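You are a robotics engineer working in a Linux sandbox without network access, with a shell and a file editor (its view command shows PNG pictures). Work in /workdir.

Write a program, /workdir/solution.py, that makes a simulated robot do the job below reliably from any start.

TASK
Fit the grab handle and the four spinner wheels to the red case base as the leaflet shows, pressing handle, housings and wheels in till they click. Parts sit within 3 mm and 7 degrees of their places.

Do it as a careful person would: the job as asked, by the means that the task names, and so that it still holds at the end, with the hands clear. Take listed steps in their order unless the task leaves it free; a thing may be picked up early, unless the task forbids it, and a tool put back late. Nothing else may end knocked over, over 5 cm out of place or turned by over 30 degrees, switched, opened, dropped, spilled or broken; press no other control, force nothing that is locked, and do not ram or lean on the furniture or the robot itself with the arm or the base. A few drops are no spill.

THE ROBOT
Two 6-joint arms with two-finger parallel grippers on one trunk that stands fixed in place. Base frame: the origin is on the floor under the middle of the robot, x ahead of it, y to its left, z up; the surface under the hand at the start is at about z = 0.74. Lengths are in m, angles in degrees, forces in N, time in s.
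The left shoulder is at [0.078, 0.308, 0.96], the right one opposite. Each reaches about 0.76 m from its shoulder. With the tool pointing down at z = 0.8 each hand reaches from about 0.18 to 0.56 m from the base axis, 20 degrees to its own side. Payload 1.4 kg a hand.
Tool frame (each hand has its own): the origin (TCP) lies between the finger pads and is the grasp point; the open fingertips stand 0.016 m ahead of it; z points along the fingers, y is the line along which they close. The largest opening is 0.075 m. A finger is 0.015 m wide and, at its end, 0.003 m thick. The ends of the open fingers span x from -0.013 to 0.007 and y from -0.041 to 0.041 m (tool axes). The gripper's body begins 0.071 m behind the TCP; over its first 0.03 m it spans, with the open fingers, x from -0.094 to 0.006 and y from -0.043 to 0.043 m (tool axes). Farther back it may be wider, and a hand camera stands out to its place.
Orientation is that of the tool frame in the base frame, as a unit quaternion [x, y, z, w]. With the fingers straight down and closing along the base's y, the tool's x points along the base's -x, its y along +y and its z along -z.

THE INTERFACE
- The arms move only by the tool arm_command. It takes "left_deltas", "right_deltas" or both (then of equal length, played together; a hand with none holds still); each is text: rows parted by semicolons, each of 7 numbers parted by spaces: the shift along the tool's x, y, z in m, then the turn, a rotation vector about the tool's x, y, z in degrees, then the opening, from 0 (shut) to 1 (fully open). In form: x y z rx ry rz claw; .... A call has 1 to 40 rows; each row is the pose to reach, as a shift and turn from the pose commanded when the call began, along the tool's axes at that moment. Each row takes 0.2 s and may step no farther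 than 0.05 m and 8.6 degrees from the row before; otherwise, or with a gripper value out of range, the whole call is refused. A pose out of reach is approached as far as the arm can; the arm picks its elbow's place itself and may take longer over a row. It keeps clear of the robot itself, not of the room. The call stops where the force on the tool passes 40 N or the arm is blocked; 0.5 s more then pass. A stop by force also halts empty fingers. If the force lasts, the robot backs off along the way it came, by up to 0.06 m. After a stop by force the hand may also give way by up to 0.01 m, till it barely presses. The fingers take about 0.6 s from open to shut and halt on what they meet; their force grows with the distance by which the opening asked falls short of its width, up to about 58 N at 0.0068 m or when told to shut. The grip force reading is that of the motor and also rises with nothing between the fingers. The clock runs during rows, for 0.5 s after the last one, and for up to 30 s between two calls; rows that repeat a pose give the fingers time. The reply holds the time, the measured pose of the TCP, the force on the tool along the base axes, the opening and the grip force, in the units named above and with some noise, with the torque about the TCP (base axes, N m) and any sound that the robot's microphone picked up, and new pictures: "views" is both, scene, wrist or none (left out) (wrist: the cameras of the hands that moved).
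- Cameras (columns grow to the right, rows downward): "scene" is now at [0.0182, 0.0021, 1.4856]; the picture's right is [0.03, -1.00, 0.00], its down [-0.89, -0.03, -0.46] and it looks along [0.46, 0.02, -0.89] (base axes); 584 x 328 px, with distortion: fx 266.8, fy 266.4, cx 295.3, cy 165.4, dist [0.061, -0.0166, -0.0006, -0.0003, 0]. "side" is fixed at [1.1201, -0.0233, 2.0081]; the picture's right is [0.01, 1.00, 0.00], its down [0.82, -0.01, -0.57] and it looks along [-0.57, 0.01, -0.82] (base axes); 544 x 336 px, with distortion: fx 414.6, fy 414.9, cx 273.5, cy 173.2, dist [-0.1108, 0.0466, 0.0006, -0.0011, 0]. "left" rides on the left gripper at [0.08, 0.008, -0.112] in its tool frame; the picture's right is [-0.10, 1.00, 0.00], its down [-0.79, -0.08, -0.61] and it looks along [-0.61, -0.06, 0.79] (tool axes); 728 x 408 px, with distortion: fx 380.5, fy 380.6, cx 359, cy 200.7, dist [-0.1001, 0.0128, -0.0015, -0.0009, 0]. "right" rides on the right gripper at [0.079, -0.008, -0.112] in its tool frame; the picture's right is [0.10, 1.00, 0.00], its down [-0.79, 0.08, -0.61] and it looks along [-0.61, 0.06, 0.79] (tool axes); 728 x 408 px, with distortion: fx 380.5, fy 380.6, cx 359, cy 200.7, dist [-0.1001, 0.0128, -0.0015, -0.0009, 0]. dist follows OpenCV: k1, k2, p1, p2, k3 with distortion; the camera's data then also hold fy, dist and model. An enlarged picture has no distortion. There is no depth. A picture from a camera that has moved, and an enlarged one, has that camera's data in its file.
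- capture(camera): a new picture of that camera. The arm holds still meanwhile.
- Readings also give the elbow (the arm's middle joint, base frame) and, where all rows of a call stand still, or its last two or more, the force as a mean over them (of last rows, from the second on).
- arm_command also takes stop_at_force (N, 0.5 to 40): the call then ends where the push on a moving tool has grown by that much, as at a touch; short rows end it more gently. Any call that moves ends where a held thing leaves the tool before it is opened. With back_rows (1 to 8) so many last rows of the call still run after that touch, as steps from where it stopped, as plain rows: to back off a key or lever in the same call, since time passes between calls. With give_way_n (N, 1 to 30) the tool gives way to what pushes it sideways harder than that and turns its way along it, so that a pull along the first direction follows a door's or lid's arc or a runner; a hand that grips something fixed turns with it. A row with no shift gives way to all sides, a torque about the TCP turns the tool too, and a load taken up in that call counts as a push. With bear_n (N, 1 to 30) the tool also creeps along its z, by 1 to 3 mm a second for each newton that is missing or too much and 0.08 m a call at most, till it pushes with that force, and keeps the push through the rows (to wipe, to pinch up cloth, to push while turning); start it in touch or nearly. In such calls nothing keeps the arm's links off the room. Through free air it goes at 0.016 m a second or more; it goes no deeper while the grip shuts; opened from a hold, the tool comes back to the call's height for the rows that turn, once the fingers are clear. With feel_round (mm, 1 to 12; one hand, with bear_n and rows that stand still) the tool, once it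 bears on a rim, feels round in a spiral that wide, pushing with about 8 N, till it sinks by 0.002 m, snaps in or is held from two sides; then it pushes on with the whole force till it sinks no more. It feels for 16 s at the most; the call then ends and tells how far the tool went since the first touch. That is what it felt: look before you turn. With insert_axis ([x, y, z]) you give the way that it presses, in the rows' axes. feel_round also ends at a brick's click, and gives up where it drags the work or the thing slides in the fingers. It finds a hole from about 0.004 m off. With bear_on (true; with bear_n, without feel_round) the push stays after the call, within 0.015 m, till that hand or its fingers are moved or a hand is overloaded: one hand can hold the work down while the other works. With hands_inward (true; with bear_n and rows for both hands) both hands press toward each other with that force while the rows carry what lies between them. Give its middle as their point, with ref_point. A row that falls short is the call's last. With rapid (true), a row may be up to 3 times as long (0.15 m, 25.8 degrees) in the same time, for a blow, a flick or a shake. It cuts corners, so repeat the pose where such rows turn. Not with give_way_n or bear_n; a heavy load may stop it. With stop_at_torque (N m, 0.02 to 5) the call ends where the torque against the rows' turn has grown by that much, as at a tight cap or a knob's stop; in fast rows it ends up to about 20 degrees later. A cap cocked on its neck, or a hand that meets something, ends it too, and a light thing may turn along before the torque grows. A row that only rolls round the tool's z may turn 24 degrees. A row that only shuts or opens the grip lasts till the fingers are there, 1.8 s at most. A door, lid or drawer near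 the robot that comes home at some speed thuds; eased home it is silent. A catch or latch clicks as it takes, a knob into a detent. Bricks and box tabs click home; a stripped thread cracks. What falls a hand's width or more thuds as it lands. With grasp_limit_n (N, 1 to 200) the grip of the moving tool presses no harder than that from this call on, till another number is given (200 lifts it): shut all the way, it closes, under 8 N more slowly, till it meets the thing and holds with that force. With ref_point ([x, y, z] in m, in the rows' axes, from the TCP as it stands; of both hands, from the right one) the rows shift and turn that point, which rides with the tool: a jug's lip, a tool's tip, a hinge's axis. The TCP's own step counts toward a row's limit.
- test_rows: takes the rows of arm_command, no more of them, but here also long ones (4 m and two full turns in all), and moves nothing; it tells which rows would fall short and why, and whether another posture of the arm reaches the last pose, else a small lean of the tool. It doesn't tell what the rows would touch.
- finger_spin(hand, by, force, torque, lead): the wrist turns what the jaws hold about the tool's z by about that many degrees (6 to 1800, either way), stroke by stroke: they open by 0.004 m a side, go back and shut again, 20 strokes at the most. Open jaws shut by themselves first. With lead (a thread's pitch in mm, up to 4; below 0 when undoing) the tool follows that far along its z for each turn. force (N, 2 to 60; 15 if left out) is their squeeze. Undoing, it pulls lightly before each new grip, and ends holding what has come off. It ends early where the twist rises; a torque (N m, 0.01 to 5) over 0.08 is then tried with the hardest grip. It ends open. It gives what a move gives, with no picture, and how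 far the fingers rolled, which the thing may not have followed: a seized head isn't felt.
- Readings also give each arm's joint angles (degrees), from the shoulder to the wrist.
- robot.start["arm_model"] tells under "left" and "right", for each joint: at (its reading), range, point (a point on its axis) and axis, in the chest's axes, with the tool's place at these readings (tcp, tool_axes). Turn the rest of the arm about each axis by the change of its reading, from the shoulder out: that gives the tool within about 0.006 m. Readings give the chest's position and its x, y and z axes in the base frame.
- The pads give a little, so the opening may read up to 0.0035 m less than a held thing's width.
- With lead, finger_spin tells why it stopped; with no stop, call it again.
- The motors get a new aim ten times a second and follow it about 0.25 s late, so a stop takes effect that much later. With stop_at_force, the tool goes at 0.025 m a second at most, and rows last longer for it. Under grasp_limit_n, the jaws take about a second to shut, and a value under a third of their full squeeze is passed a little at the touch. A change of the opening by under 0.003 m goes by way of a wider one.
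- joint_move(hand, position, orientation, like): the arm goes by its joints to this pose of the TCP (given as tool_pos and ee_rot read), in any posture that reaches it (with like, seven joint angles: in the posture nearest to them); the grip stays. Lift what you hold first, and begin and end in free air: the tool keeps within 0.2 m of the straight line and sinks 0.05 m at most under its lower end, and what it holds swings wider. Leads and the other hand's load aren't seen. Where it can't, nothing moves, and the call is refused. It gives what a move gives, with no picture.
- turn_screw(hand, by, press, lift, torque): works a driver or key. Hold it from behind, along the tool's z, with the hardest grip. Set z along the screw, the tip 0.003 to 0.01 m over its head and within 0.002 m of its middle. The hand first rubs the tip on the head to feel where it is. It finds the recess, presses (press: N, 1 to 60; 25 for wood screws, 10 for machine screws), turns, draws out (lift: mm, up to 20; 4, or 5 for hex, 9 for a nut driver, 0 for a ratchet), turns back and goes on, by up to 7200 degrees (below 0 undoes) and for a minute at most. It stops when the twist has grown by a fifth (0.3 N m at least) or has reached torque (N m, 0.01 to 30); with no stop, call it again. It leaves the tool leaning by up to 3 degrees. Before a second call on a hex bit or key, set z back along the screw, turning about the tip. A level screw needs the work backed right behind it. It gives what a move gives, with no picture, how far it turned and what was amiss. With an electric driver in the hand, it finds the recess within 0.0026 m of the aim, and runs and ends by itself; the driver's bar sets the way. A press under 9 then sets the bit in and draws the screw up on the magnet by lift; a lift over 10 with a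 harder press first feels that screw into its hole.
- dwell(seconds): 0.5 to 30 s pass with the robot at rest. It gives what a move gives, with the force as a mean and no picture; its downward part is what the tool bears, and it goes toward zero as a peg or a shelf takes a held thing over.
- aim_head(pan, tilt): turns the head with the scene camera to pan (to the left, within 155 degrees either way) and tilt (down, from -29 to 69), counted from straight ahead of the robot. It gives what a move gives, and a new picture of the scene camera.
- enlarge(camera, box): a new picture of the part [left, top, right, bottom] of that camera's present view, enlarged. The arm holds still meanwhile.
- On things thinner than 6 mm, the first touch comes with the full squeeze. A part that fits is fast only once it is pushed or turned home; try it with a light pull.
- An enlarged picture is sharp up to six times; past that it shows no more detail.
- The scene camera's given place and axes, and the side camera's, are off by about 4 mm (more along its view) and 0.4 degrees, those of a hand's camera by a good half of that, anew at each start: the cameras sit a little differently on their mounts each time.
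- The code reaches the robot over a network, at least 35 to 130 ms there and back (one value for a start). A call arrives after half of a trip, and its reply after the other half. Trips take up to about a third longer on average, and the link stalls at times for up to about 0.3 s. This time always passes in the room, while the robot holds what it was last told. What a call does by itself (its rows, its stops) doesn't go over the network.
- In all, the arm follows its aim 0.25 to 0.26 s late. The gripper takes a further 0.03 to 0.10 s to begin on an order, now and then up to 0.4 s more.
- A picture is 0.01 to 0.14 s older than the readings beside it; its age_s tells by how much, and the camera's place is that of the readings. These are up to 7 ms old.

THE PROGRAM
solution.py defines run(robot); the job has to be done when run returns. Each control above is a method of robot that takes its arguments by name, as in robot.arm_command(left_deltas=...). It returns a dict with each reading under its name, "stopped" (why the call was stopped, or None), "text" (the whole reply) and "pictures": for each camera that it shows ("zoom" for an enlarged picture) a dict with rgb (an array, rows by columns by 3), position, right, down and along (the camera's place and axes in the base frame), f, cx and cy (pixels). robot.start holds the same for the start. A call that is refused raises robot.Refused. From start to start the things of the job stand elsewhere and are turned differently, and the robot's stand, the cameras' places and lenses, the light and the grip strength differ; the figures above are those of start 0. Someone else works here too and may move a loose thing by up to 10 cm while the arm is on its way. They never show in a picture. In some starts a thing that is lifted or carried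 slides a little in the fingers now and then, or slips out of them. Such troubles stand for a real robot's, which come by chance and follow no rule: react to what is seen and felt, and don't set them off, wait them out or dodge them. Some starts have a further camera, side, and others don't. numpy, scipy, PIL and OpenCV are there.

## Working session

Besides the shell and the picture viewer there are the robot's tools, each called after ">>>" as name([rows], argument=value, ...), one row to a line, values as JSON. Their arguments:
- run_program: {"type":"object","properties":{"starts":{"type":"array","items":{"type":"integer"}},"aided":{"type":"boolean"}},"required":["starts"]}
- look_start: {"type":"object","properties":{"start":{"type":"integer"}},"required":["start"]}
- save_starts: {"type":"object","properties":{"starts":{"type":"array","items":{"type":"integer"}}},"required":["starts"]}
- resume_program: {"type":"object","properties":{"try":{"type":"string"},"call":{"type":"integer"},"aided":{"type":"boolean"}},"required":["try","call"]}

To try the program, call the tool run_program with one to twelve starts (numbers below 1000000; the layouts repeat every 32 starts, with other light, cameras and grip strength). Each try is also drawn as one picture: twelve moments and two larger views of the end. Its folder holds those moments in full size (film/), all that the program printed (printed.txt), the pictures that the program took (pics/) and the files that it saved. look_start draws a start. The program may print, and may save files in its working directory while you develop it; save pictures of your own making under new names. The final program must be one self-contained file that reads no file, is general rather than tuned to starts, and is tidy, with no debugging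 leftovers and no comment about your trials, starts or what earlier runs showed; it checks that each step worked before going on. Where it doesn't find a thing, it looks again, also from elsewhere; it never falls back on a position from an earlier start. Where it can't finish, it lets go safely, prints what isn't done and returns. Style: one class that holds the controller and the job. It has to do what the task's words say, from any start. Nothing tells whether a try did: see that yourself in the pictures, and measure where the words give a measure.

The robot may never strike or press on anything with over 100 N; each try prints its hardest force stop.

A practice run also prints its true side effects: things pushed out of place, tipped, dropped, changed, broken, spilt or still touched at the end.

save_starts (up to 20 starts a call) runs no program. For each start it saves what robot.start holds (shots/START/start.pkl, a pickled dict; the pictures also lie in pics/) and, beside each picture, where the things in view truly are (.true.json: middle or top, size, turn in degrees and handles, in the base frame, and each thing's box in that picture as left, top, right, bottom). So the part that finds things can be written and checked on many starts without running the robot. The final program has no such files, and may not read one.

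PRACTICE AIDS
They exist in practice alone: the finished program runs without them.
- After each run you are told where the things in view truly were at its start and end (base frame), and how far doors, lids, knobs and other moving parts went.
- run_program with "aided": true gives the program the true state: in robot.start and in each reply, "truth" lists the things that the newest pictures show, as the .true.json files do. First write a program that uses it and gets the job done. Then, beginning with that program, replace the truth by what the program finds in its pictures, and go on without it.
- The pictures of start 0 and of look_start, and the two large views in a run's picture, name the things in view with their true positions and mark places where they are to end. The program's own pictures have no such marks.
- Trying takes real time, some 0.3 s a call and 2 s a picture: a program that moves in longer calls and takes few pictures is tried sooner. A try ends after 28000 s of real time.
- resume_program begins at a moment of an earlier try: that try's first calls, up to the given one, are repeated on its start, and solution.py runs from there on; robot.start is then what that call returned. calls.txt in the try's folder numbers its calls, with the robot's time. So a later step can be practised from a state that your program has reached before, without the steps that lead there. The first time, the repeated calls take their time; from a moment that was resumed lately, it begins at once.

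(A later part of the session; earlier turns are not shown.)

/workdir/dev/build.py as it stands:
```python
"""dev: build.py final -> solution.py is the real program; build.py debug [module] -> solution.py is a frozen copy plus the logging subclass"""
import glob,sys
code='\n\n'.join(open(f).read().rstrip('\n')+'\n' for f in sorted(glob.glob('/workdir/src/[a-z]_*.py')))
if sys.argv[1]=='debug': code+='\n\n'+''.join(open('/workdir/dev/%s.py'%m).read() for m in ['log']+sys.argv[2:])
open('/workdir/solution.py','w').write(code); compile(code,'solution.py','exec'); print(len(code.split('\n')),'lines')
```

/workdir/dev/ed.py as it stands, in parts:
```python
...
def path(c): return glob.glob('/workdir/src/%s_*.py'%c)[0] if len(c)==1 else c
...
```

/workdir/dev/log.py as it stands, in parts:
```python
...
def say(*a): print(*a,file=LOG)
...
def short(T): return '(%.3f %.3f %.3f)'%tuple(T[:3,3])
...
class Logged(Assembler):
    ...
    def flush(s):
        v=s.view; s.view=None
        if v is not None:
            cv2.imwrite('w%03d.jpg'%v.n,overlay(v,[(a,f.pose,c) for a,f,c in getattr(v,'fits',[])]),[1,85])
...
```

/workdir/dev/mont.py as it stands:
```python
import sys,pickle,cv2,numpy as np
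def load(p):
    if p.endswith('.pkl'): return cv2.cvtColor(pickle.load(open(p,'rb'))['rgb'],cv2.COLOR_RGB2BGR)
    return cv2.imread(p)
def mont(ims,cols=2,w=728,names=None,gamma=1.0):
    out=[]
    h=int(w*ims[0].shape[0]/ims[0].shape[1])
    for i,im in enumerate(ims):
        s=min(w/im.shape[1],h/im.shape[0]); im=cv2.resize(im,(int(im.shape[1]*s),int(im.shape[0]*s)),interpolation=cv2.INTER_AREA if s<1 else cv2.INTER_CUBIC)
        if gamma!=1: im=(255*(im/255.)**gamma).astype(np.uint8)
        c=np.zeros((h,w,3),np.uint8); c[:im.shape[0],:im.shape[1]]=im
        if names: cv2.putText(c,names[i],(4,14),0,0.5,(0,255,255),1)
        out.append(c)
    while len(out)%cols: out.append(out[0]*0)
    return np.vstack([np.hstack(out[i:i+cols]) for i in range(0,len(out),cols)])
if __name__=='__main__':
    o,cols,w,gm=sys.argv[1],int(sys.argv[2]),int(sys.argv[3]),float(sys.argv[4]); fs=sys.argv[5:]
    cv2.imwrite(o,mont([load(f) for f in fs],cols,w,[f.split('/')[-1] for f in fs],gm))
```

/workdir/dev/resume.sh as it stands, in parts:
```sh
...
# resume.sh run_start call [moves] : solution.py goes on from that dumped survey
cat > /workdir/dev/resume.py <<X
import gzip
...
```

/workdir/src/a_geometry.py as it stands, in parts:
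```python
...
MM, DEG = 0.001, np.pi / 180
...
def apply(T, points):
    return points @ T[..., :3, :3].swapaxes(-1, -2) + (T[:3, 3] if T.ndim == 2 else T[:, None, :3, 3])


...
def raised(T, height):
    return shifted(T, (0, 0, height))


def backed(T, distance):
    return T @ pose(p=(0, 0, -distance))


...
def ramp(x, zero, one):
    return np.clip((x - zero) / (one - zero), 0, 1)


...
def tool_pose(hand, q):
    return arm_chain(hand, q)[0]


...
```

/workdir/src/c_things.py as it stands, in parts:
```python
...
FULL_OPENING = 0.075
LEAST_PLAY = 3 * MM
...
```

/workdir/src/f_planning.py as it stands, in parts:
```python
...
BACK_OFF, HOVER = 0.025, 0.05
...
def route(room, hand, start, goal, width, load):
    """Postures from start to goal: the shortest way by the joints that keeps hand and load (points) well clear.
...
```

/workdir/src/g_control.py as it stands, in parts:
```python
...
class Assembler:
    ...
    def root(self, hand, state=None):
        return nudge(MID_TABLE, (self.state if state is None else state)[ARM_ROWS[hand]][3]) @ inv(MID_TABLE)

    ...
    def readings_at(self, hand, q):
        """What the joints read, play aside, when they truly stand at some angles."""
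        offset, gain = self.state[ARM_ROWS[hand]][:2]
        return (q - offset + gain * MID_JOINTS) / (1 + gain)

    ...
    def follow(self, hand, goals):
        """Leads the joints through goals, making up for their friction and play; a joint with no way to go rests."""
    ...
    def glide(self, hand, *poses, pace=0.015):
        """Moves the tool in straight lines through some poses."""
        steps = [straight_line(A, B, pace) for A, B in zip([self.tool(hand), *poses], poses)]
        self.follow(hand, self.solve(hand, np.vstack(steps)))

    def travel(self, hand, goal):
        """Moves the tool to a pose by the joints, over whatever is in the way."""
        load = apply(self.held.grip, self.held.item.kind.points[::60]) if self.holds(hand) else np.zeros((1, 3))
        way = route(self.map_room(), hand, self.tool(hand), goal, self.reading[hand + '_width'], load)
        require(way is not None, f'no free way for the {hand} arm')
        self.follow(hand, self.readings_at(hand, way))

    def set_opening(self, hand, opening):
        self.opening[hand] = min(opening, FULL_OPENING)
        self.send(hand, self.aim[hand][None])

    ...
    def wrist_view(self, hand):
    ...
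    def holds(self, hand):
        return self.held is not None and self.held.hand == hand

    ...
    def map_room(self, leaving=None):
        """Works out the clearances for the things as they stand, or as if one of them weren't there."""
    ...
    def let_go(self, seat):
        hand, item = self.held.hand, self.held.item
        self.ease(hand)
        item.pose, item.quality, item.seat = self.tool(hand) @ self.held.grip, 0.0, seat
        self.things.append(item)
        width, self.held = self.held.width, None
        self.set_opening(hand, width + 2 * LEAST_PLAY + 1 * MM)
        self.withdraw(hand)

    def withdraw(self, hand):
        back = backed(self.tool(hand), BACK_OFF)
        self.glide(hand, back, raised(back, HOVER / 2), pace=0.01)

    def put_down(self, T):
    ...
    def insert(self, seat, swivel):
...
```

```bash
cd /workdir/runs/037_start25; cat log.txt | cut -c1-200 | tail -22; python3 ../../dev/mont.py /tmp/m.png 2 640 1 $(ls w*.jpg | tail -4)
```

```text
SURVEY s011 call 55 clock 78 real 35 cpu 3 (+1.4) missing [] ba0.51 le0.78 st0.67 st0.63 ho0.67 ho0.63 ho0.62 ho0.60 wh0.45 wh0.43 wh0.43 wh0.40 fo0.41 fo0.45 fo0.39 fo0.37 ha0.47
PLAN skew 0 grab handle right (0.326 -0.263 0.752) up 91 risk 21.2 tilt 14 cpu 1.5
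 look w012 call 57 right [  8  15 123  47 -15  99]
   part 0.65 n364 [ 2.6  1.9  2.9  1.6 -0.  -1.2]
   grip w12.0 open 26.0 tilt 15 [-2.6 -9.7 21.7]
 look w013 call 59 right [  8  21 127  36 -16 100]
   part 0.56 n417 [-0.3  0.3  0.6 -0.1 -0.1 -0.2]
   trim 0.8 in 0
   trim 0.8 in 0
   opening 0.0 -> 11.0 call 61
 look w014 call 64 right [  7  17 126  41 -16  98]
   held 0.53 n356 [ 1.3 -0.  -0.5 -0.2  0.2  0. ]
STATION (0.537 -0.480 0.751) table relay onward 5.6 tilt 77 call 64
 look w015 call 66 right [-40  56 112 -54  50  69]
   held 0.50 n356 [ 0.   0.1  0.1  0.2 -0.  -0.2]
   trim 0.5 in 0
   opening 19.0 -> 18.9 call 70
 look w016 call 71 right [-40  64 108 -59  51  69]
 look w017 call 73 right [-43  62 112 -60  53  67]
 look w018 call 75 right [-43  57 114 -57  53  67]
END clock 111 real 58 cpu 6
```

View /tmp/m.png

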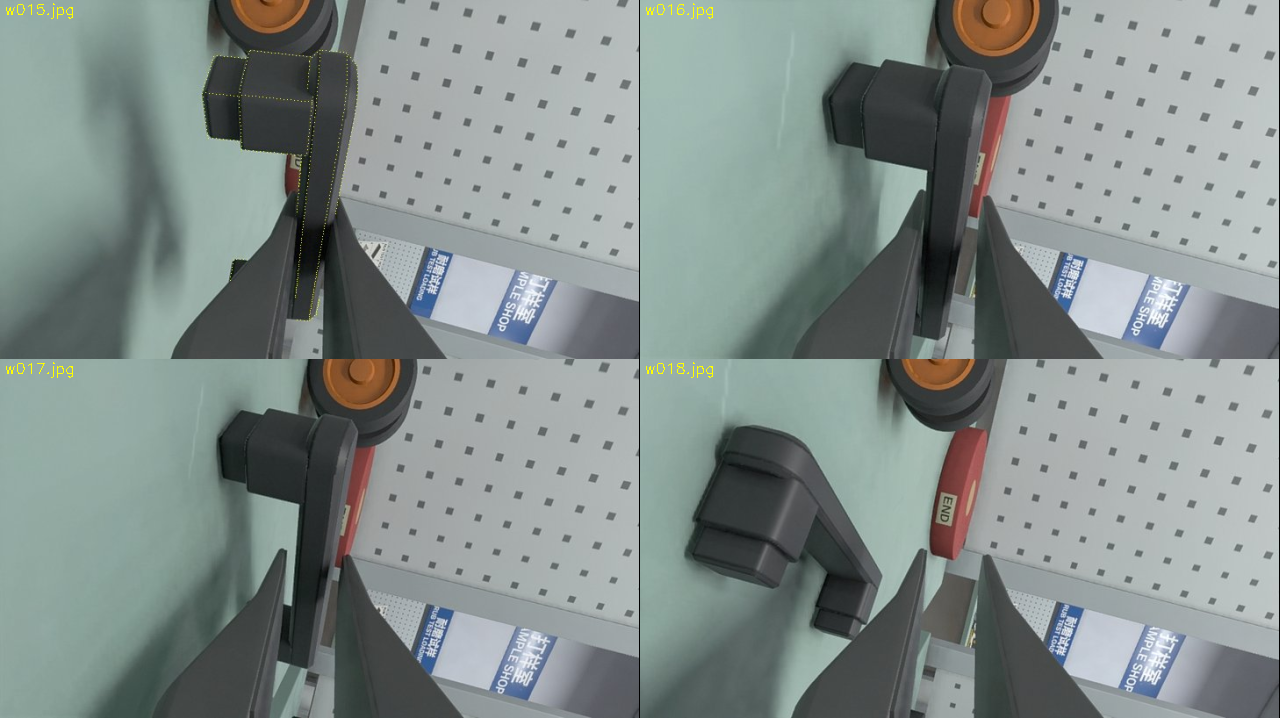

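```bash
cd /workdir; cat > /tmp/e.py <<'X'
import sys; sys.path.insert(0,'/workdir/dev'); from ed import *
sub('g','''        self.set_opening(hand, width + 2 * LEAST_PLAY + 1 * MM)
        self.withdraw(hand)

    def withdraw(self, hand):
        back = backed(self.tool(hand), BACK_OFF)
        self.glide(hand, back, raised(back, HOVER / 2), pace=0.01)
''','''        self.set_opening(hand, width + 2 * LEAST_PLAY + (10 if seat is None else 1) * MM)
        self.withdraw(hand)

    def withdraw(self, hand):
        """Draws the fingers back and up; a hand that is nearly level goes farther, so as not to hook anything."""
        tool = self.tool(hand)
        back = backed(tool, BACK_OFF * (1 + ramp(-tool[2, 2], 0.6, 0.3)))
        self.glide(hand, back, raised(back, HOVER / 2), pace=0.01)
''')
X
python3 /tmp/e.py; grep -n -A4 "def ramp" src/a_geometry.py; cat > dev/peek.py <<'X'
def _peek_withdraw(s,hand):
    s.wrist_view(hand); Assembler.withdraw(s,hand); s.wrist_view(hand); s.flush()
Logged.withdraw=_peek_withdraw
X
sh dev/resume.sh 036_start25 49 1; python3 dev/build.py debug peek resume
```

```text
93:def ramp(x, zero, one):
94-    return np.clip((x - zero) / (one - zero), 0, 1)
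95-
96-
97-def spread(shift, angle, frame=np.eye(4)):
2218 lines
2221 lines
```

>>> resume_program(try="036_start25", call=49)

```text
start 25: the program ran to its end; ended at 157 s after 71 calls; force stops 0; side effects: none; picture: runs/038_start25/film.png
truly, at the start (base frame, m): red case base middle [0.469, -0.028, 0.767], turned -88.0 degrees; wheel fork middle [0.611, 0.353, 0.754], turned 89.0 degrees; wheel fork middle [0.283, 0.277, 0.753], turned -51.0 degrees; wheel fork middle [0.467, 0.363, 0.754], turned 132.0 degrees; wheel fork middle [0.591, 0.277, 0.754], turned 89.0 degrees; swivel housing middle [0.386, 0.217, 0.754], turned -14.0 degrees; twin wheel middle [0.313, -0.139, 0.765], turned 61.0 degrees; swivel housing middle [0.254, 0.205, 0.754], turned -17.0 degrees; twin wheel middle [0.261, -0.367, 0.765], turned -8.0 degrees; swivel housing middle [0.276, 0.114, 0.754], turned 72.0 degrees; twin wheel middle [0.603, -0.425, 0.765], turned 164.0 degrees; swivel housing middle [0.396, 0.398, 0.754], turned -177.0 degrees; twin wheel middle [0.257, 0.011, 0.765], turned 93.0 degrees; grab handle middle [0.252, -0.258, 0.758], turned 87.0 degrees; wheel stand middle [0.475, -0.3, 0.745], turned -90.0 degrees; fork stand middle [0.5, 0.255, 0.752], turned -90.0 degrees
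truly, at the end (base frame, m): red case base middle [0.469, -0.028, 0.767], turned -88.0 degrees; wheel fork middle [0.611, 0.353, 0.754], turned 89.0 degrees; wheel fork middle [0.283, 0.277, 0.753], turned -51.0 degrees; wheel fork middle [0.467, 0.363, 0.754], turned 132.0 degrees; wheel fork middle [0.591, 0.277, 0.754], turned 89.0 degrees; swivel housing middle [0.386, 0.217, 0.754], turned -14.0 degrees; twin wheel middle [0.313, -0.139, 0.765], turned 61.0 degrees; swivel housing middle [0.254, 0.205, 0.754], turned -17.0 degrees; twin wheel middle [0.261, -0.367, 0.765], turned -8.0 degrees; swivel housing middle [0.276, 0.114, 0.754], turned 72.0 degrees; twin wheel middle [0.603, -0.425, 0.765], turned 164.0 degrees; swivel housing middle [0.396, 0.398, 0.754], turned -177.0 degrees; twin wheel middle [0.257, 0.011, 0.765], turned 93.0 degrees; grab handle middle [0.469, -0.028, 0.803], turned -87.0 degrees
Not fitted: 4 x swivel housing, 4 x wheel fork, 4 x twin wheel
```

```bash
cd /workdir/runs/038_start25; cat log.txt | cut -c1-200 | sed -n 12,40p; python3 ../../dev/mont.py /tmp/m.png 2 640 1 w016.jpg w017.jpg
```

```text
   held 0.53 n368 [ 0.4 -0.5 -0.6  0.1  0.2  0. ]
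STATION (0.537 -0.480 0.751) table relay onward 5.6 tilt 77 call 64
 look w015 call 66 right [-40  56 112 -54  49  69]
   held 0.50 n368 [ 0.   0.1  0.   0.1  0.  -0. ]
   trim 0.4 in 0
   opening 28.0 -> 28.3 call 70
 look w016 call 71 right [-40  64 108 -59  50  69]
 look w017 call 73 right [-45  54 118 -56  55  65]
SURVEY s018 call 81 clock 110 real 28 cpu 7 (+2.0) missing [] ba0.51 le0.78 st0.67 st0.61 ho0.67 ho0.63 ho0.62 ho0.59 wh0.45 wh0.44 wh0.44 wh0.40 fo0.42 fo0.44 fo0.38 fo0.35 ha0.48
PLAN skew 0 grab handle right (0.529 -0.481 0.750) up 2 risk 0.9 tilt 29 cpu 0.2
 look w019 call 83 right [-18  41  84  33 -20  41]
   part 0.67 n320 [ 4.9  5.3  0.6 -1.4 -1.4 -0. ]
   grip w22.0 open 36.0 tilt 31 [-2. -0. 25.]
 look w020 call 85 right [-17  46  85  27 -22  40]
   part 0.59 n337 [ 0.1 -1.1  0.1 -0.8  0.2 -0.1]
   trim 2.0 in 0
   trim 0.6 in 2
   opening 0.0 -> 21.1 call 89
 look w021 call 92 right [-18  47  77  36 -22  39]
   held 0.51 n345 [ 1.5  0.1 -0.  -0.2 -0.2 -0.2]
STATION (0.471 -0.018 0.793) seat final onward 0.0 tilt 30 call 92
 look w022 call 95 right [ 29  46  67  55  25 -60]
   held 0.47 n334 [ 0.5 -0.2  1.1  0.2 -1.5 -0.4]
   base 0.55 n900 tool corr [ 1.3 -1.7  0.1  0.3  0.3  0. ]
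 look w023 call 97 right [ 29  48  70  51  24 -60]
   held 0.45 n337 [-0.  -0.1 -0.  -0.1 -0.  -0.1]
   base 0.56 n850 tool corr [ 0.4  0.  -0.7 -0.1 -0.2  0.1]
   off [ 0.6  1.  12.5  0.1  0.1 -0.2]
   trim 1.4 in 3
```

View /tmp/m.png

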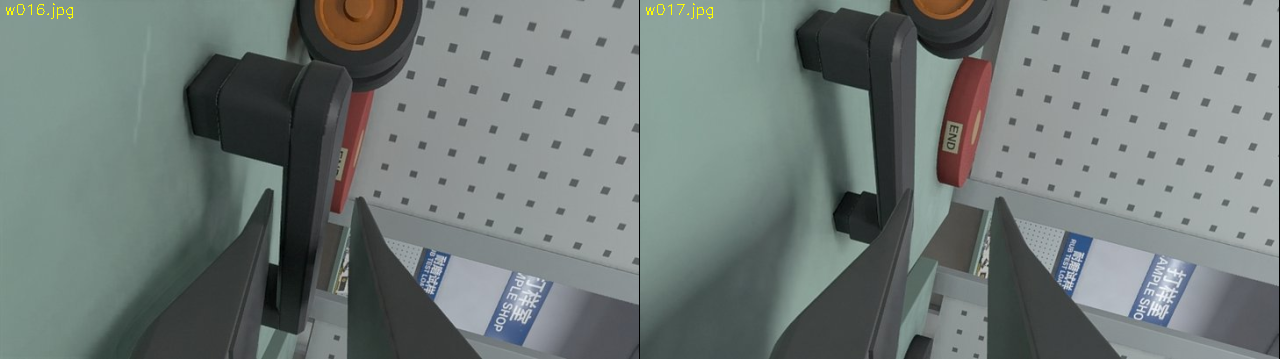

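```bash
cd /workdir; cat > dev/dropper.py <<'X'
_rng=np.random.default_rng(int(time.time()*1e3)%2**31)
_todo={'grab handle':2,'swivel housing':2,'wheel fork':2,'twin wheel':1}
def _drop_travel(s,hand,goal):
    name=s.held.item.kind.name if s.holds(hand) else None
    if name and _todo[name] and s.stance is not None and (name=='grab handle' or _rng.random()<0.5):
        load=apply(s.held.grip,s.held.item.kind.points[::60])
        way=route(s.map_room(),hand,s.tool(hand),goal,s.reading[hand+'_width'],load)
        if way is not None and len(way)>3:
            _todo[name]-=1; k=int(_rng.integers(1,len(way)-1)); q=s.readings_at(hand,way)
            T=s.root(hand)@tool_pose(hand,way[min(k+1,len(way)-1)])@s.held.grip
            say('TESTDROP',name,'at',short(T),'row',k,'of',len(way))
            s.follow(hand,q[:k]); s.opening[hand]=min(s.held.width+0.02,FULL_OPENING); s.follow(hand,q[k:k+2]); s.held=None
            raise RuntimeError('test drop')
    return Assembler.travel(s,hand,goal)
Logged.travel=_drop_travel
X
python3 dev/build.py debug dropper; cat dev/brief.py
```

```text
2222 lines
"""dev: brief.py run [starts] - one line for each move of a logged run"""
import sys,glob,re
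for d in sorted(glob.glob('/workdir/runs/%s_start*'%sys.argv[1]),key=lambda d:int(d.split('start')[1])):
    if sys.argv[2:] and d.split('start')[1] not in sys.argv[2:]: continue
    out=[]
    for l in open(d+'/log.txt'):
        m=re.match(r'PLAN( RESCUE)? skew (\S+) \w+ (\w+) (\w)\w+ \((\S+) (\S+) \S+\) up (\d+) risk (\S+) tilt (\d+)',l)
        if m: out.append('| %s%s%s %s%s r%.0f'%('R' if m[1] else '',m[3][:2],m[4],'sk%s '%m[2] if m[2]!='0' else '','(%.2f,%.2f)'%(float(m[5]),float(m[6])) if float(m[8])>8 else '',float(m[8])))
        m=re.match(r'   grip w(\d+)',l)
        if m: out.append('w'+m[1])
        m=re.match(r'STATION .*\) (\w+) (\w+) onward (\S+) tilt (\d+)',l)
        if m: out.append(('>tab' if m[1]=='table' else '>hou' if m[2]=='relay' else '>')+m[4])
        if l.startswith('CHECKED') and 'not done' not in l: out.append('ok')
        m=re.match(r'SETBACK call (\d+) \S+ (.*)',l)
        if m: out.append('!!%s %s'%(m[1],m[2][:70]))
        if l.startswith('AUDIT') or 'HEARD' in l and l.split()[1]!='snap': out.append('{%s}'%' '.join(l.split()))
        if l.startswith('END'): out.append(l.strip())
    print(d.split('/')[-1],' '.join(out).replace('  ',' '),'\n')
```

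>>> run_program(starts=[0,1,2,4,5,6,7,9,12,17,20,27])

```text
start 0: the program ran to its end; ended at 1867 s after 1047 calls; force stops 0; side effects: none; picture: runs/039_start0/film.png
truly, at the start (base frame, m): red case base middle [0.413, -0.001, 0.767], turned -90.0 degrees; wheel fork middle [0.38, 0.225, 0.754], turned -165.0 degrees; wheel fork middle [0.471, 0.289, 0.76], turned -106.0 degrees; wheel fork middle [0.588, 0.02, 0.753], turned 26.0 degrees; wheel fork middle [0.55, 0.096, 0.754], turned 37.0 degrees; swivel housing middle [0.516, 0.408, 0.754], turned 0.0 degrees; twin wheel middle [0.243, -0.069, 0.765], turned -99.0 degrees; swivel housing middle [0.265, 0.329, 0.754], turned -168.0 degrees; twin wheel middle [0.327, -0.32, 0.765], turned 123.0 degrees; swivel housing middle [0.261, 0.003, 0.754], turned -72.0 degrees; twin wheel middle [0.462, -0.424, 0.765], turned -108.0 degrees; swivel housing middle [0.267, 0.177, 0.754], turned -164.0 degrees; twin wheel middle [0.597, -0.403, 0.765], turned -158.0 degrees; grab handle middle [0.286, -0.278, 0.758], turned 88.0 degrees; wheel stand middle [0.473, -0.277, 0.745], turned -84.0 degrees; fork stand middle [0.498, 0.272, 0.752], turned -107.0 degrees
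truly, at the end (base frame, m): red case base middle [0.424, 0.008, 0.766], turned -86.0 degrees; wheel fork middle [0.493, -0.1, 0.823], turned -87.0 degrees; wheel fork middle [0.379, -0.107, 0.823], turned -87.0 degrees; wheel fork middle [0.365, 0.117, 0.823], turned -86.0 degrees; wheel fork middle [0.478, 0.124, 0.823], turned -86.0 degrees; swivel housing middle [0.374, -0.107, 0.798], turned -87.0 degrees; twin wheel middle [0.487, 0.124, 0.844], turned -86.0 degrees; swivel housing middle [0.36, 0.117, 0.798], turned -177.0 degrees; twin wheel middle [0.387, -0.106, 0.844], turned 93.0 degrees; swivel housing middle [0.488, -0.1, 0.798], turned -86.0 degrees; twin wheel middle [0.373, 0.117, 0.844], turned -86.0 degrees; swivel housing middle [0.474, 0.124, 0.798], turned -176.0 degrees; twin wheel middle [0.501, -0.099, 0.844], turned -87.0 degrees; grab handle middle [0.424, 0.008, 0.803], turned -86.0 degrees
Setback: test drop
Setback: test drop
Setback: no room to grip the grab handle
Setback: can't get at the grab handle
Setback: can't get at the grab handle
Setback: no room to grip the grab handle
Setback: test drop
Setback: test drop
Setback: test drop
Setback: test drop
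Setback: can't get behind the wheel fork
Setback: test drop
All parts are fitted.

start 1: the simulator could not run this start; take another

start 2: the simulator could not run this start; take another

start 4: the simulator could not run this start; take another

start 5: the program ran to its end; ended at 1898 s after 931 calls; force stops 0; side effects: cb fork1 on the floor; picture: runs/039_start5/film.png
truly, at the start (base frame, m): red case base middle [0.355, -0.07, 0.767], turned -90.0 degrees; wheel fork middle [0.55, 0.142, 0.754], turned 156.0 degrees; wheel fork middle [0.568, 0.269, 0.754], turned 89.0 degrees; wheel fork middle [0.203, 0.207, 0.754], turned 15.0 degrees; wheel fork middle [0.24, 0.112, 0.754], turned -110.0 degrees; swivel housing middle [0.493, 0.339, 0.754], turned 107.0 degrees; twin wheel middle [0.425, -0.481, 0.765], turned 141.0 degrees; swivel housing middle [0.244, 0.284, 0.754], turned -152.0 degrees; twin wheel middle [0.518, -0.201, 0.765], turned 85.0 degrees; swivel housing middle [0.296, 0.134, 0.754], turned -97.0 degrees; twin wheel middle [0.609, -0.384, 0.765], turned 126.0 degrees; swivel housing middle [0.358, 0.377, 0.754], turned 132.0 degrees; twin wheel middle [0.585, -0.458, 0.765], turned -8.0 degrees; grab handle middle [0.267, -0.321, 0.758], turned -94.0 degrees; wheel stand middle [0.425, -0.35, 0.745], turned -90.0 degrees; fork stand middle [0.45, 0.205, 0.752], turned -90.0 degrees
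truly, at the end (base frame, m): red case base middle [0.351, -0.068, 0.767], turned -89.0 degrees; wheel fork middle [0.296, 0.044, 0.823], turned -89.0 degrees; wheel fork middle [-0.731, 0.491, 0.013], turned -159.0 degrees; wheel fork middle [0.414, -0.179, 0.823], turned -91.0 degrees; wheel fork middle [0.41, 0.045, 0.823], turned -90.0 degrees; swivel housing middle [0.296, -0.181, 0.798], turned 1.0 degrees; twin wheel middle [0.425, -0.481, 0.765], turned 141.0 degrees; swivel housing middle [0.405, 0.045, 0.798], turned -179.0 degrees; twin wheel middle [0.518, -0.201, 0.765], turned 85.0 degrees; swivel housing middle [0.41, -0.179, 0.798], turned -89.0 degrees; twin wheel middle [0.609, -0.384, 0.765], turned 126.0 degrees; swivel housing middle [0.291, 0.043, 0.798], turned -179.0 degrees; twin wheel middle [0.585, -0.458, 0.765], turned -8.0 degrees; grab handle middle [0.351, -0.068, 0.803], turned -89.0 degrees
Setback: test drop
Setback: test drop
Setback: test drop
Setback: test drop
Setback: the right arm stopped: stopped in row 10 (right hand): the held thing left the tool; the commanded pose is now the measured one
Setback: no wheel fork is in sight and within reach
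Setback: no wheel fork is in sight and within reach
Setback: no wheel fork is in sight and within reach
Setback: no wheel fork is in sight and within reach
Setback: no wheel fork is in sight and within reach
Setback: no wheel fork is in sight and within reach
Setback: no wheel fork is in sight and within reach
Setback: no wheel fork is in sight and within reach
Setback: no wheel fork is in sight and within reach
Setback: no wheel fork is in sight and within reach
Setback: no wheel fork is in sight and within reach
Setback: no wheel fork is in sight and within reach
Setback: no wheel fork is in sight and within reach
Not fitted: 1 x wheel fork, 4 x twin wheel

start 6: the program ran to its end; ended at 2068 s after 804 calls; force stops 0; side effects: none; picture: runs/039_start6/film.png
truly, at the start (base frame, m): red case base middle [0.521, 0.054, 0.767], turned -91.0 degrees; wheel fork middle [0.544, 0.421, 0.753], turned 136.0 degrees; wheel fork middle [0.665, 0.137, 0.754], turned -14.0 degrees; wheel fork middle [0.394, 0.225, 0.754], turned 173.0 degrees; wheel fork middle [0.614, 0.433, 0.754], turned 77.0 degrees; swivel housing middle [0.363, 0.081, 0.754], turned -121.0 degrees; twin wheel middle [0.644, -0.159, 0.771], turned 0.0 degrees; swivel housing middle [0.369, 0.339, 0.754], turned -98.0 degrees; twin wheel middle [0.593, -0.403, 0.765], turned -9.0 degrees; swivel housing middle [0.454, 0.338, 0.754], turned -59.0 degrees; twin wheel middle [0.659, -0.26, 0.771], turned 13.0 degrees; swivel housing middle [0.407, 0.451, 0.754], turned -172.0 degrees; twin wheel middle [0.38, -0.369, 0.765], turned 14.0 degrees; grab handle middle [0.371, -0.038, 0.758], turned -73.0 degrees; fork stand middle [0.6, 0.305, 0.752], turned -90.0 degrees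; wheel stand middle [0.59, -0.208, 0.745], turned -79.0 degrees
truly, at the end (base frame, m): red case base middle [0.518, 0.055, 0.767], turned -91.0 degrees; wheel fork middle [0.467, 0.168, 0.823], turned -91.0 degrees; wheel fork middle [0.774, 0.374, 0.753], turned -156.0 degrees; wheel fork middle [0.581, 0.166, 0.823], turned -91.0 degrees; wheel fork middle [0.578, -0.057, 0.823], turned -91.0 degrees; swivel housing middle [0.573, -0.058, 0.798], turned -91.0 degrees; twin wheel middle [0.644, -0.159, 0.771], turned 0.0 degrees; swivel housing middle [0.463, 0.168, 0.798], turned 179.0 degrees; twin wheel middle [0.593, -0.403, 0.765], turned -9.0 degrees; swivel housing middle [0.459, -0.056, 0.798], turned 179.0 degrees; twin wheel middle [0.659, -0.26, 0.771], turned 13.0 degrees; swivel housing middle [0.577, 0.166, 0.798], turned 89.0 degrees; twin wheel middle [0.38, -0.369, 0.765], turned 14.0 degrees; grab handle middle [0.518, 0.055, 0.803], turned 89.0 degrees
Setback: test drop
Setback: test drop
Setback: test drop
Setback: test drop
Setback: the swivel housing isn't where it was
Setback: no room to grip the swivel housing
Setback: the swivel housing isn't where it was
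Setback: test drop
Setback: test drop
Setback: missed the wheel fork
Setback: no wheel fork is in sight and within reach
Setback: no wheel fork is in sight and within reach
Setback: no wheel fork is in sight and within reach
Setback: no wheel fork is in sight and within reach
Setback: no wheel fork is in sight and within reach
Setback: no wheel fork is in sight and within reach
Setback: no wheel fork is in sight and within reach
Setback: no wheel fork is in sight and within reach
Setback: no wheel fork is in sight and within reach
Setback: no wheel fork is in sight and within reach
Setback: no wheel fork is in sight and within reach
Setback: no wheel fork is in sight and within reach
Setback: no wheel fork is in sight and within reach
Not fitted: 1 x wheel fork, 4 x twin wheel

start 7: the program ran to its end; ended at 1800 s after 962 calls; force stops 0; side effects: none; picture: runs/039_start7/film.png
truly, at the start (base frame, m): red case base middle [0.405, 0.03, 0.767], turned -90.0 degrees; wheel fork middle [0.549, 0.125, 0.754], turned 93.0 degrees; wheel fork middle [0.577, 0.217, 0.753], turned -134.0 degrees; wheel fork middle [0.228, 0.134, 0.754], turned 92.0 degrees; wheel fork middle [0.497, 0.335, 0.759], turned -122.0 degrees; swivel housing middle [0.284, 0.262, 0.754], turned -49.0 degrees; twin wheel middle [0.338, -0.266, 0.765], turned 53.0 degrees; swivel housing middle [0.26, 0.35, 0.754], turned -95.0 degrees; twin wheel middle [0.565, -0.013, 0.765], turned 154.0 degrees; swivel housing middle [0.366, 0.415, 0.754], turned -113.0 degrees; twin wheel middle [0.455, -0.407, 0.765], turned -23.0 degrees; swivel housing middle [0.379, 0.3, 0.754], turned -151.0 degrees; twin wheel middle [0.29, -0.255, 0.765], turned 150.0 degrees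; grab handle middle [0.675, -0.265, 0.758], turned 76.0 degrees; wheel stand middle [0.482, -0.241, 0.745], turned -92.0 degrees; fork stand middle [0.504, 0.318, 0.752], turned -91.0 degrees
truly, at the end (base frame, m): red case base middle [0.404, 0.031, 0.766], turned -90.0 degrees; wheel fork middle [0.352, 0.144, 0.823], turned -90.0 degrees; wheel fork middle [0.351, -0.081, 0.823], turned -90.0 degrees; wheel fork middle [0.466, 0.143, 0.823], turned -90.0 degrees; wheel fork middle [0.465, -0.081, 0.823], turned -90.0 degrees; swivel housing middle [0.461, 0.143, 0.798], turned 0.0 degrees; twin wheel middle [0.473, -0.081, 0.844], turned 90.0 degrees; swivel housing middle [0.347, 0.143, 0.798], turned 90.0 degrees; twin wheel middle [0.36, 0.144, 0.844], turned -90.0 degrees; swivel housing middle [0.461, -0.081, 0.798], turned 90.0 degrees; twin wheel middle [0.359, -0.081, 0.844], turned -90.0 degrees; swivel housing middle [0.347, -0.081, 0.798], turned 180.0 degrees; twin wheel middle [0.474, 0.143, 0.844], turned 90.0 degrees; grab handle middle [0.404, 0.031, 0.803], turned 90.0 degrees
Setback: test drop
Setback: test drop
Setback: the grab handle isn't where it was
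Setback: test drop
Setback: test drop
Setback: the swivel housing isn't where it was
Setback: the swivel housing isn't where it was
Setback: test drop
Setback: test drop
Setback: the left arm stopped: out of reach
Setback: test drop
All parts are fitted.

start 9: the program ran to its end; ended at 1898 s after 1100 calls; force stops 0; side effects: none; picture: runs/039_start9/film.png
truly, at the start (base frame, m): red case base middle [0.441, 0.111, 0.767], turned -37.0 degrees; wheel fork middle [0.646, 0.456, 0.754], turned 77.0 degrees; wheel fork middle [0.614, 0.398, 0.754], turned -36.0 degrees; wheel fork middle [0.424, 0.521, 0.754], turned -110.0 degrees; wheel fork middle [0.477, 0.293, 0.754], turned 143.0 degrees; swivel housing middle [0.401, 0.351, 0.754], turned 143.0 degrees; twin wheel middle [0.687, -0.201, 0.765], turned 19.0 degrees; swivel housing middle [0.312, 0.598, 0.754], turned 82.0 degrees; twin wheel middle [0.726, -0.112, 0.765], turned 170.0 degrees; swivel housing middle [0.365, 0.458, 0.754], turned 109.0 degrees; twin wheel middle [0.398, -0.249, 0.765], turned 44.0 degrees; swivel housing middle [0.483, 0.591, 0.754], turned -144.0 degrees; twin wheel middle [0.489, -0.291, 0.765], turned 11.0 degrees; grab handle middle [0.382, -0.129, 0.758], turned 58.0 degrees; fork stand middle [0.55, 0.405, 0.752], turned -90.0 degrees; wheel stand middle [0.525, -0.15, 0.745], turned -90.0 degrees
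truly, at the end (base frame, m): red case base middle [0.44, 0.114, 0.766], turned -37.0 degrees; wheel fork middle [0.388, 0.231, 0.823], turned -37.0 degrees; wheel fork middle [0.497, 0.004, 0.823], turned -37.0 degrees; wheel fork middle [0.566, 0.095, 0.823], turned -37.0 degrees; wheel fork middle [0.319, 0.139, 0.823], turned -38.0 degrees; swivel housing middle [0.563, 0.091, 0.798], turned 52.0 degrees; twin wheel middle [0.324, 0.146, 0.844], turned 143.0 degrees; swivel housing middle [0.385, 0.227, 0.798], turned -37.0 degrees; twin wheel middle [0.393, 0.237, 0.844], turned -37.0 degrees; swivel housing middle [0.316, 0.136, 0.798], turned 53.0 degrees; twin wheel middle [0.571, 0.102, 0.844], turned 143.0 degrees; swivel housing middle [0.494, 0.0, 0.798], turned 143.0 degrees; twin wheel middle [0.502, 0.011, 0.844], turned -37.0 degrees; grab handle middle [0.44, 0.114, 0.803], turned -38.0 degrees
Setback: test drop
Setback: test drop
Setback: the swivel housing isn't where it was
Setback: test drop
Setback: test drop
Setback: test drop
Setback: can't get at the wheel fork
Setback: test drop
Setback: test drop
All parts are fitted.

start 12: the program ran to its end; ended at 2154 s after 1211 calls; force stops 0; side effects: none; picture: runs/039_start12/film.png
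truly, at the start (base frame, m): red case base middle [0.455, 0.08, 0.767], turned -90.0 degrees; wheel fork middle [0.416, 0.28, 0.754], turned 73.0 degrees; wheel fork middle [0.622, 0.072, 0.754], turned -28.0 degrees; wheel fork middle [0.535, 0.358, 0.759], turned -143.0 degrees; wheel fork middle [0.499, 0.497, 0.754], turned -104.0 degrees; swivel housing middle [0.352, 0.301, 0.754], turned 161.0 degrees; twin wheel middle [0.483, -0.383, 0.765], turned -32.0 degrees; swivel housing middle [0.334, 0.508, 0.754], turned -83.0 degrees; twin wheel middle [0.714, -0.24, 0.765], turned 117.0 degrees; swivel housing middle [0.294, 0.114, 0.754], turned 65.0 degrees; twin wheel middle [0.609, -0.039, 0.765], turned -60.0 degrees; swivel housing middle [0.679, 0.379, 0.754], turned 51.0 degrees; twin wheel middle [0.572, -0.356, 0.765], turned 146.0 degrees; grab handle middle [0.345, -0.239, 0.758], turned -21.0 degrees; wheel stand middle [0.525, -0.2, 0.745], turned -90.0 degrees; fork stand middle [0.542, 0.399, 0.752], turned -94.0 degrees
truly, at the end (base frame, m): red case base middle [0.449, 0.116, 0.766], turned -95.0 degrees; wheel fork middle [0.52, 0.222, 0.823], turned -94.0 degrees; wheel fork middle [0.388, 0.009, 0.823], turned -95.0 degrees; wheel fork middle [0.406, 0.232, 0.823], turned -94.0 degrees; wheel fork middle [0.502, -0.001, 0.823], turned -94.0 degrees; swivel housing middle [0.515, 0.223, 0.798], turned -95.0 degrees; twin wheel middle [0.414, 0.231, 0.844], turned -94.0 degrees; swivel housing middle [0.402, 0.232, 0.798], turned 85.0 degrees; twin wheel middle [0.528, 0.222, 0.844], turned -94.0 degrees; swivel housing middle [0.383, 0.009, 0.798], turned 175.0 degrees; twin wheel middle [0.51, -0.002, 0.844], turned -94.0 degrees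; swivel housing middle [0.497, 0.0, 0.798], turned -5.0 degrees; twin wheel middle [0.396, 0.008, 0.844], turned 85.0 degrees; grab handle middle [0.449, 0.116, 0.803], turned 85.0 degrees
Setback: test drop
Setback: test drop
Setback: test drop
Setback: test drop
Setback: the swivel housing isn't where it was
Setback: test drop
Setback: test drop
Setback: test drop
All parts are fitted.

start 17: the program ran to its end; ended at 1857 s after 1060 calls; force stops 0; side effects: none; picture: runs/039_start17/film.png
truly, at the start (base frame, m): red case base middle [0.455, 0.08, 0.767], turned -90.0 degrees; wheel fork middle [0.457, 0.529, 0.754], turned -22.0 degrees; wheel fork middle [0.668, 0.463, 0.753], turned 4.0 degrees; wheel fork middle [0.63, 0.221, 0.754], turned -83.0 degrees; wheel fork middle [0.338, 0.272, 0.754], turned -95.0 degrees; swivel housing middle [0.306, 0.138, 0.754], turned 100.0 degrees; twin wheel middle [0.531, -0.095, 0.765], turned 2.0 degrees; swivel housing middle [0.329, 0.489, 0.754], turned -49.0 degrees; twin wheel middle [0.69, -0.252, 0.765], turned 147.0 degrees; swivel housing middle [0.372, 0.342, 0.754], turned 21.0 degrees; twin wheel middle [0.311, 0.011, 0.765], turned 124.0 degrees; swivel housing middle [0.531, 0.518, 0.754], turned -89.0 degrees; twin wheel middle [0.571, -0.313, 0.765], turned -168.0 degrees; grab handle middle [0.35, -0.175, 0.758], turned -6.0 degrees; wheel stand middle [0.523, -0.193, 0.745], turned -92.0 degrees; fork stand middle [0.55, 0.355, 0.752], turned -90.0 degrees
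truly, at the end (base frame, m): red case base middle [0.455, 0.08, 0.766], turned -90.0 degrees; wheel fork middle [0.403, -0.031, 0.823], turned -90.0 degrees; wheel fork middle [0.516, 0.193, 0.823], turned -89.0 degrees; wheel fork middle [0.517, -0.032, 0.823], turned -90.0 degrees; wheel fork middle [0.402, 0.193, 0.823], turned -91.0 degrees; swivel housing middle [0.397, 0.192, 0.798], turned 0.0 degrees; twin wheel middle [0.411, -0.031, 0.844], turned 90.0 degrees; swivel housing middle [0.398, -0.032, 0.798], turned 90.0 degrees; twin wheel middle [0.525, -0.032, 0.844], turned -90.0 degrees; swivel housing middle [0.511, 0.192, 0.798], turned 90.0 degrees; twin wheel middle [0.524, 0.193, 0.844], turned -90.0 degrees; swivel housing middle [0.512, -0.032, 0.798], turned -180.0 degrees; twin wheel middle [0.41, 0.192, 0.844], turned -89.0 degrees; grab handle middle [0.455, 0.08, 0.803], turned 90.0 degrees
Setback: test drop
Setback: test drop
Setback: test drop
Setback: test drop
Setback: the swivel housing slid in the fingers
Setback: the swivel housing slid in the fingers
Setback: the swivel housing slid in the fingers
Setback: the swivel housing isn't where it was
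Setback: test drop
Setback: test drop
Setback: test drop
All parts are fitted.

start 20: the program ran to its end; ended at 960 s after 447 calls; force stops 0; side effects: none; picture: runs/039_start20/film.png
truly, at the start (base frame, m): red case base middle [0.359, 0.021, 0.767], turned -88.0 degrees; wheel fork middle [0.427, 0.213, 0.754], turned -123.0 degrees; wheel fork middle [0.571, 0.357, 0.754], turned 44.0 degrees; wheel fork middle [0.531, 0.109, 0.754], turned -123.0 degrees; wheel fork middle [0.225, 0.056, 0.754], turned -140.0 degrees; swivel housing middle [0.41, 0.456, 0.754], turned 117.0 degrees; twin wheel middle [0.637, -0.204, 0.765], turned -129.0 degrees; swivel housing middle [0.247, 0.265, 0.754], turned -178.0 degrees; twin wheel middle [0.539, -0.39, 0.765], turned -60.0 degrees; swivel housing middle [0.331, 0.282, 0.754], turned -60.0 degrees; twin wheel middle [0.42, -0.411, 0.765], turned 162.0 degrees; swivel housing middle [0.303, 0.455, 0.754], turned 49.0 degrees; twin wheel middle [0.209, -0.089, 0.765], turned 67.0 degrees; grab handle middle [0.274, -0.343, 0.758], turned -3.0 degrees; wheel stand middle [0.425, -0.25, 0.745], turned -90.0 degrees; fork stand middle [0.46, 0.306, 0.752], turned -83.0 degrees
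truly, at the end (base frame, m): red case base middle [0.361, 0.023, 0.767], turned -88.0 degrees; wheel fork middle [0.427, 0.213, 0.754], turned -123.0 degrees; wheel fork middle [0.571, 0.357, 0.754], turned 44.0 degrees; wheel fork middle [0.531, 0.109, 0.754], turned -123.0 degrees; wheel fork middle [0.241, -0.1, 0.754], turned 15.0 degrees; swivel housing middle [0.41, 0.456, 0.754], turned 117.0 degrees; twin wheel middle [0.637, -0.204, 0.765], turned -129.0 degrees; swivel housing middle [0.247, 0.265, 0.754], turned -178.0 degrees; twin wheel middle [0.539, -0.39, 0.765], turned -60.0 degrees; swivel housing middle [0.331, 0.282, 0.754], turned -60.0 degrees; twin wheel middle [0.42, -0.411, 0.765], turned 162.0 degrees; swivel housing middle [0.303, 0.455, 0.754], turned 49.0 degrees; twin wheel middle [0.304, -0.431, 0.765], turned -120.0 degrees; grab handle middle [0.383, -0.16, 0.795], turned 174.0 degrees
Setback: can't get at the twin wheel
Setback: can't get at the wheel fork
Setback: test drop
Setback: no grab handle is in sight and within reach
Setback: no grab handle is in sight and within reach
Setback: no grab handle is in sight and within reach
Setback: no grab handle is in sight and within reach
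Setback: no grab handle is in sight and within reach
Setback: no grab handle is in sight and within reach
Setback: no grab handle is in sight and within reach
Setback: no grab handle is in sight and within reach
Setback: no grab handle is in sight and within reach
Setback: no grab handle is in sight and within reach
Setback: no grab handle is in sight and within reach
Setback: no grab handle is in sight and within reach
Setback: no grab handle is in sight and within reach
Not fitted: 1 x grab handle, 4 x swivel housing, 4 x wheel fork, 4 x twin wheel

start 27: the program ran to its end; ended at 2590 s after 1516 calls; force stops 0; side effects: none; picture: runs/039_start27/film.png
truly, at the start (base frame, m): red case base middle [0.397, 0.123, 0.767], turned -87.0 degrees; wheel fork middle [0.553, 0.499, 0.754], turned -150.0 degrees; wheel fork middle [0.365, 0.51, 0.754], turned -44.0 degrees; wheel fork middle [0.586, 0.44, 0.755], turned 148.0 degrees; wheel fork middle [0.349, 0.332, 0.754], turned 81.0 degrees; swivel housing middle [0.304, 0.382, 0.754], turned -12.0 degrees; twin wheel middle [0.524, -0.205, 0.772], turned 97.0 degrees; swivel housing middle [0.305, 0.56, 0.754], turned 5.0 degrees; twin wheel middle [0.505, -0.313, 0.765], turned -45.0 degrees; swivel housing middle [0.629, 0.436, 0.754], turned 55.0 degrees; twin wheel middle [0.546, 0.191, 0.765], turned -30.0 degrees; swivel housing middle [0.247, 0.293, 0.754], turned -172.0 degrees; twin wheel middle [0.312, -0.316, 0.765], turned 114.0 degrees; grab handle middle [0.323, -0.131, 0.758], turned -25.0 degrees; wheel stand middle [0.485, -0.141, 0.745], turned -94.0 degrees; fork stand middle [0.5, 0.405, 0.752], turned -90.0 degrees
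truly, at the end (base frame, m): red case base middle [0.396, 0.122, 0.766], turned -86.0 degrees; wheel fork middle [0.449, 0.238, 0.823], turned -86.0 degrees; wheel fork middle [0.336, 0.23, 0.823], turned -86.0 degrees; wheel fork middle [0.35, 0.007, 0.823], turned -86.0 degrees; wheel fork middle [0.464, 0.014, 0.823], turned -86.0 degrees; swivel housing middle [0.445, 0.238, 0.798], turned -177.0 degrees; twin wheel middle [0.359, 0.008, 0.844], turned 94.0 degrees; swivel housing middle [0.346, 0.007, 0.798], turned -86.0 degrees; twin wheel middle [0.345, 0.231, 0.844], turned 94.0 degrees; swivel housing middle [0.46, 0.014, 0.798], turned -87.0 degrees; twin wheel middle [0.458, 0.239, 0.844], turned 94.0 degrees; swivel housing middle [0.331, 0.23, 0.798], turned 3.0 degrees; twin wheel middle [0.473, 0.015, 0.844], turned 94.0 degrees; grab handle middle [0.396, 0.122, 0.803], turned -87.0 degrees
Setback: can't get at the grab handle
Setback: test drop
Setback: test drop
Setback: test drop
Setback: test drop
Setback: the base isn't where it was
Setback: the swivel housing isn't where it was
Setback: no swivel housing is in sight and within reach
Setback: no swivel housing is in sight and within reach
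Setback: no room to grip the swivel housing
Setback: the swivel housing isn't where it was
Setback: test drop
Setback: test drop
Setback: no free way for the right arm
Setback: test drop
All parts are fitted.
```

```bash
cd /workdir; df -h . | tail -1; du -sh runs; free -g; nproc; ls runs | grep 039; python3 dev/brief.py 039 5 6 20; for s in 1 2 4; do tail -2 runs/039_start$s/log.txt | cut -c1-200; done
```

```text
/dev/vda        252G  9.7G   72G  12% /
8.2G	runs
               total        used        free      shared  buff/cache   available
Mem:               3           0           3           0           0           3
Swap:              0           0           0
2
039_start0
039_start1
039_start12
039_start17
039_start2
039_start20
039_start27
039_start4
039_start5
039_start6
039_start7
039_start9
039_start5 | har r0 w22 >0 !!45 test drop | hal r1 w22 >30 !!71 test drop | har r2 w22 >29 ok | hol r1 w54 >0 ok | hor r1 w54 >15 ok | hol r1 w54 >0 ok | hol r3 w54 >30 ok | fol r4 w13 >hou30 !!281 test drop | fol r5 w13 >46 !!305 test drop | fol (0.20,0.19) r11 w29 >tab17 | fol r4 w13 >hou45 | for r0 w13 >0 ok | fol (0.23,0.12) r14 w29 >tab28 | fol r4 w13 >46 ok | fol (0.43,0.10) r13 w24 >hou60 | fol sk99 r0 w13 ok | fol (0.55,0.18) r16 w10 >tab15 | for r7 w24 >60 {HEARD thud, thud, thud, thud call 563} !!563 the right arm stopped: stopped in row 10 (right hand): the held thing !!595 no wheel fork is in sight and within reach !!621 no wheel fork is in sight and within reach !!647 no wheel fork is in sight and within reach !!671 no wheel fork is in sight and within reach !!699 no wheel fork is in sight and within reach !!727 no wheel fork is in sight and within reach !!753 no wheel fork is in sight and within reach !!785 no wheel fork is in sight and within reach !!815 no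 wheel fork is in sight and within reach !!843 no wheel fork is in sight and within reach !!875 no wheel fork is in sight and within reach !!903 no wheel fork is in sight and within reach !!931 no wheel fork is in sight and within reach END clock 1896 real 3520 cpu 366 

039_start6 | Rfol sk77 (0.68,0.13) r30 | hal r2 w22 >45 !!64 test drop | hal (0.47,0.03) r26 w12 >tab77 !!90 test drop | har (0.57,-0.23) r27 w12 >tab77 | hal r3 w22 >17 ok | hol r4 w54 >30 !!178 test drop | hol r5 w54 >0 ok | hol r6 w54 >30 !!236 test drop | hol r6 w54 >30 ok | hol r8 w54 >30 ok | hol (0.49,0.11) r12 !!324 the swivel housing isn't where it was | hol (0.50,0.12) r24 !!338 no room to grip the swivel housing | hol sk77 (0.50,0.12) r8 | hor (0.45,0.07) r12 !!367 the swivel housing isn't where it was | hor r5 w54 >30 ok | fol r2 w13 >46 ok | fol (0.64,0.44) r9 w13 >hou31 {HEARD thud call 469} !!469 test drop | fol (0.55,0.43) r16 w10 >tab37 | fol r4 w13 >45 ok | fol (0.59,0.26) r21 w10 >tab30 !!553 test drop | fol (0.49,0.40) r20 w10 >tab15 | for (0.37,0.16) r11 w24 >59 ok | fol (0.72,0.30) r25 w29 !!636 missed the wheel fork !!660 no wheel fork is in sight and within reach !!672 no wheel fork is in sight and within reach !!684 no wheel fork is in sight and within reach !!696 no wheel fork is in sight and within reach !!708 no wheel fork is in sight and within reach !!720 no wheel fork is in sight and within reach !!732 no wheel fork is in sight and within reach !!744 no wheel fork is in sight and within reach !!756 no wheel fork is in sight and within reach !!768 no wheel fork is in sight and within reach !!780 no wheel fork is in sight and within reach !!792 no wheel fork is in sight and within reach !!804 no wheel fork is in sight and within reach END clock 1266 real 5383 cpu 2133 

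039_start20 | Rwhr r7 w38 !!39 can't get at the twin wheel | Rwhr (0.20,-0.08) r8 w50 >tab15 | Rfol (0.21,0.07) r11 w29 !!81 can't get at the wheel fork | Rfor sk77 r7 | har r6 w22 >15 !!123 test drop !!153 no grab handle is in sight and within reach !!177 no grab handle is in sight and within reach !!201 no grab handle is in sight and within reach !!229 no grab handle is in sight and within reach !!261 no grab handle is in sight and within reach !!285 no grab handle is in sight and within reach !!317 no grab handle is in sight and within reach !!341 no grab handle is in sight and within reach !!361 no grab handle is in sight and within reach !!381 no grab handle is in sight and within reach !!405 no grab handle is in sight and within reach !!423 no grab handle is in sight and within reach !!447 no grab handle is in sight and within reach END clock 958 real 2170 cpu 286 

   opening 66.0 -> 65.9 call 135
   opening 36.0 -> 36.4 call 139
 look w025 call 117 left [-59  54 118 -63 -44 100]
   held 0.49 n361 [ 0.  -0.1  0.1 -0.1 -0.1 -0.1] | 0.50 n362 [-0.2 -0.3 -0.  -0.4  0.1 -0. ] | 0.50 n362 [-0.2 -0.3 -0.  -0.4  0.1 -0. ]
   opening 8.3 -> 8.0 call 45
SURVEY s012 call 55 clock 107 real 213 cpu 46 (+1.8) missing [] ba0.54 le0.78 st0.65 st0.62 ho0.65 ho0.60 ho0.60 ho0.60 wh0.50 ha0.48 wh0.46 wh0.42 wh0.39 fo0.43 fo0.39 fo0.38 fo0.47
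```

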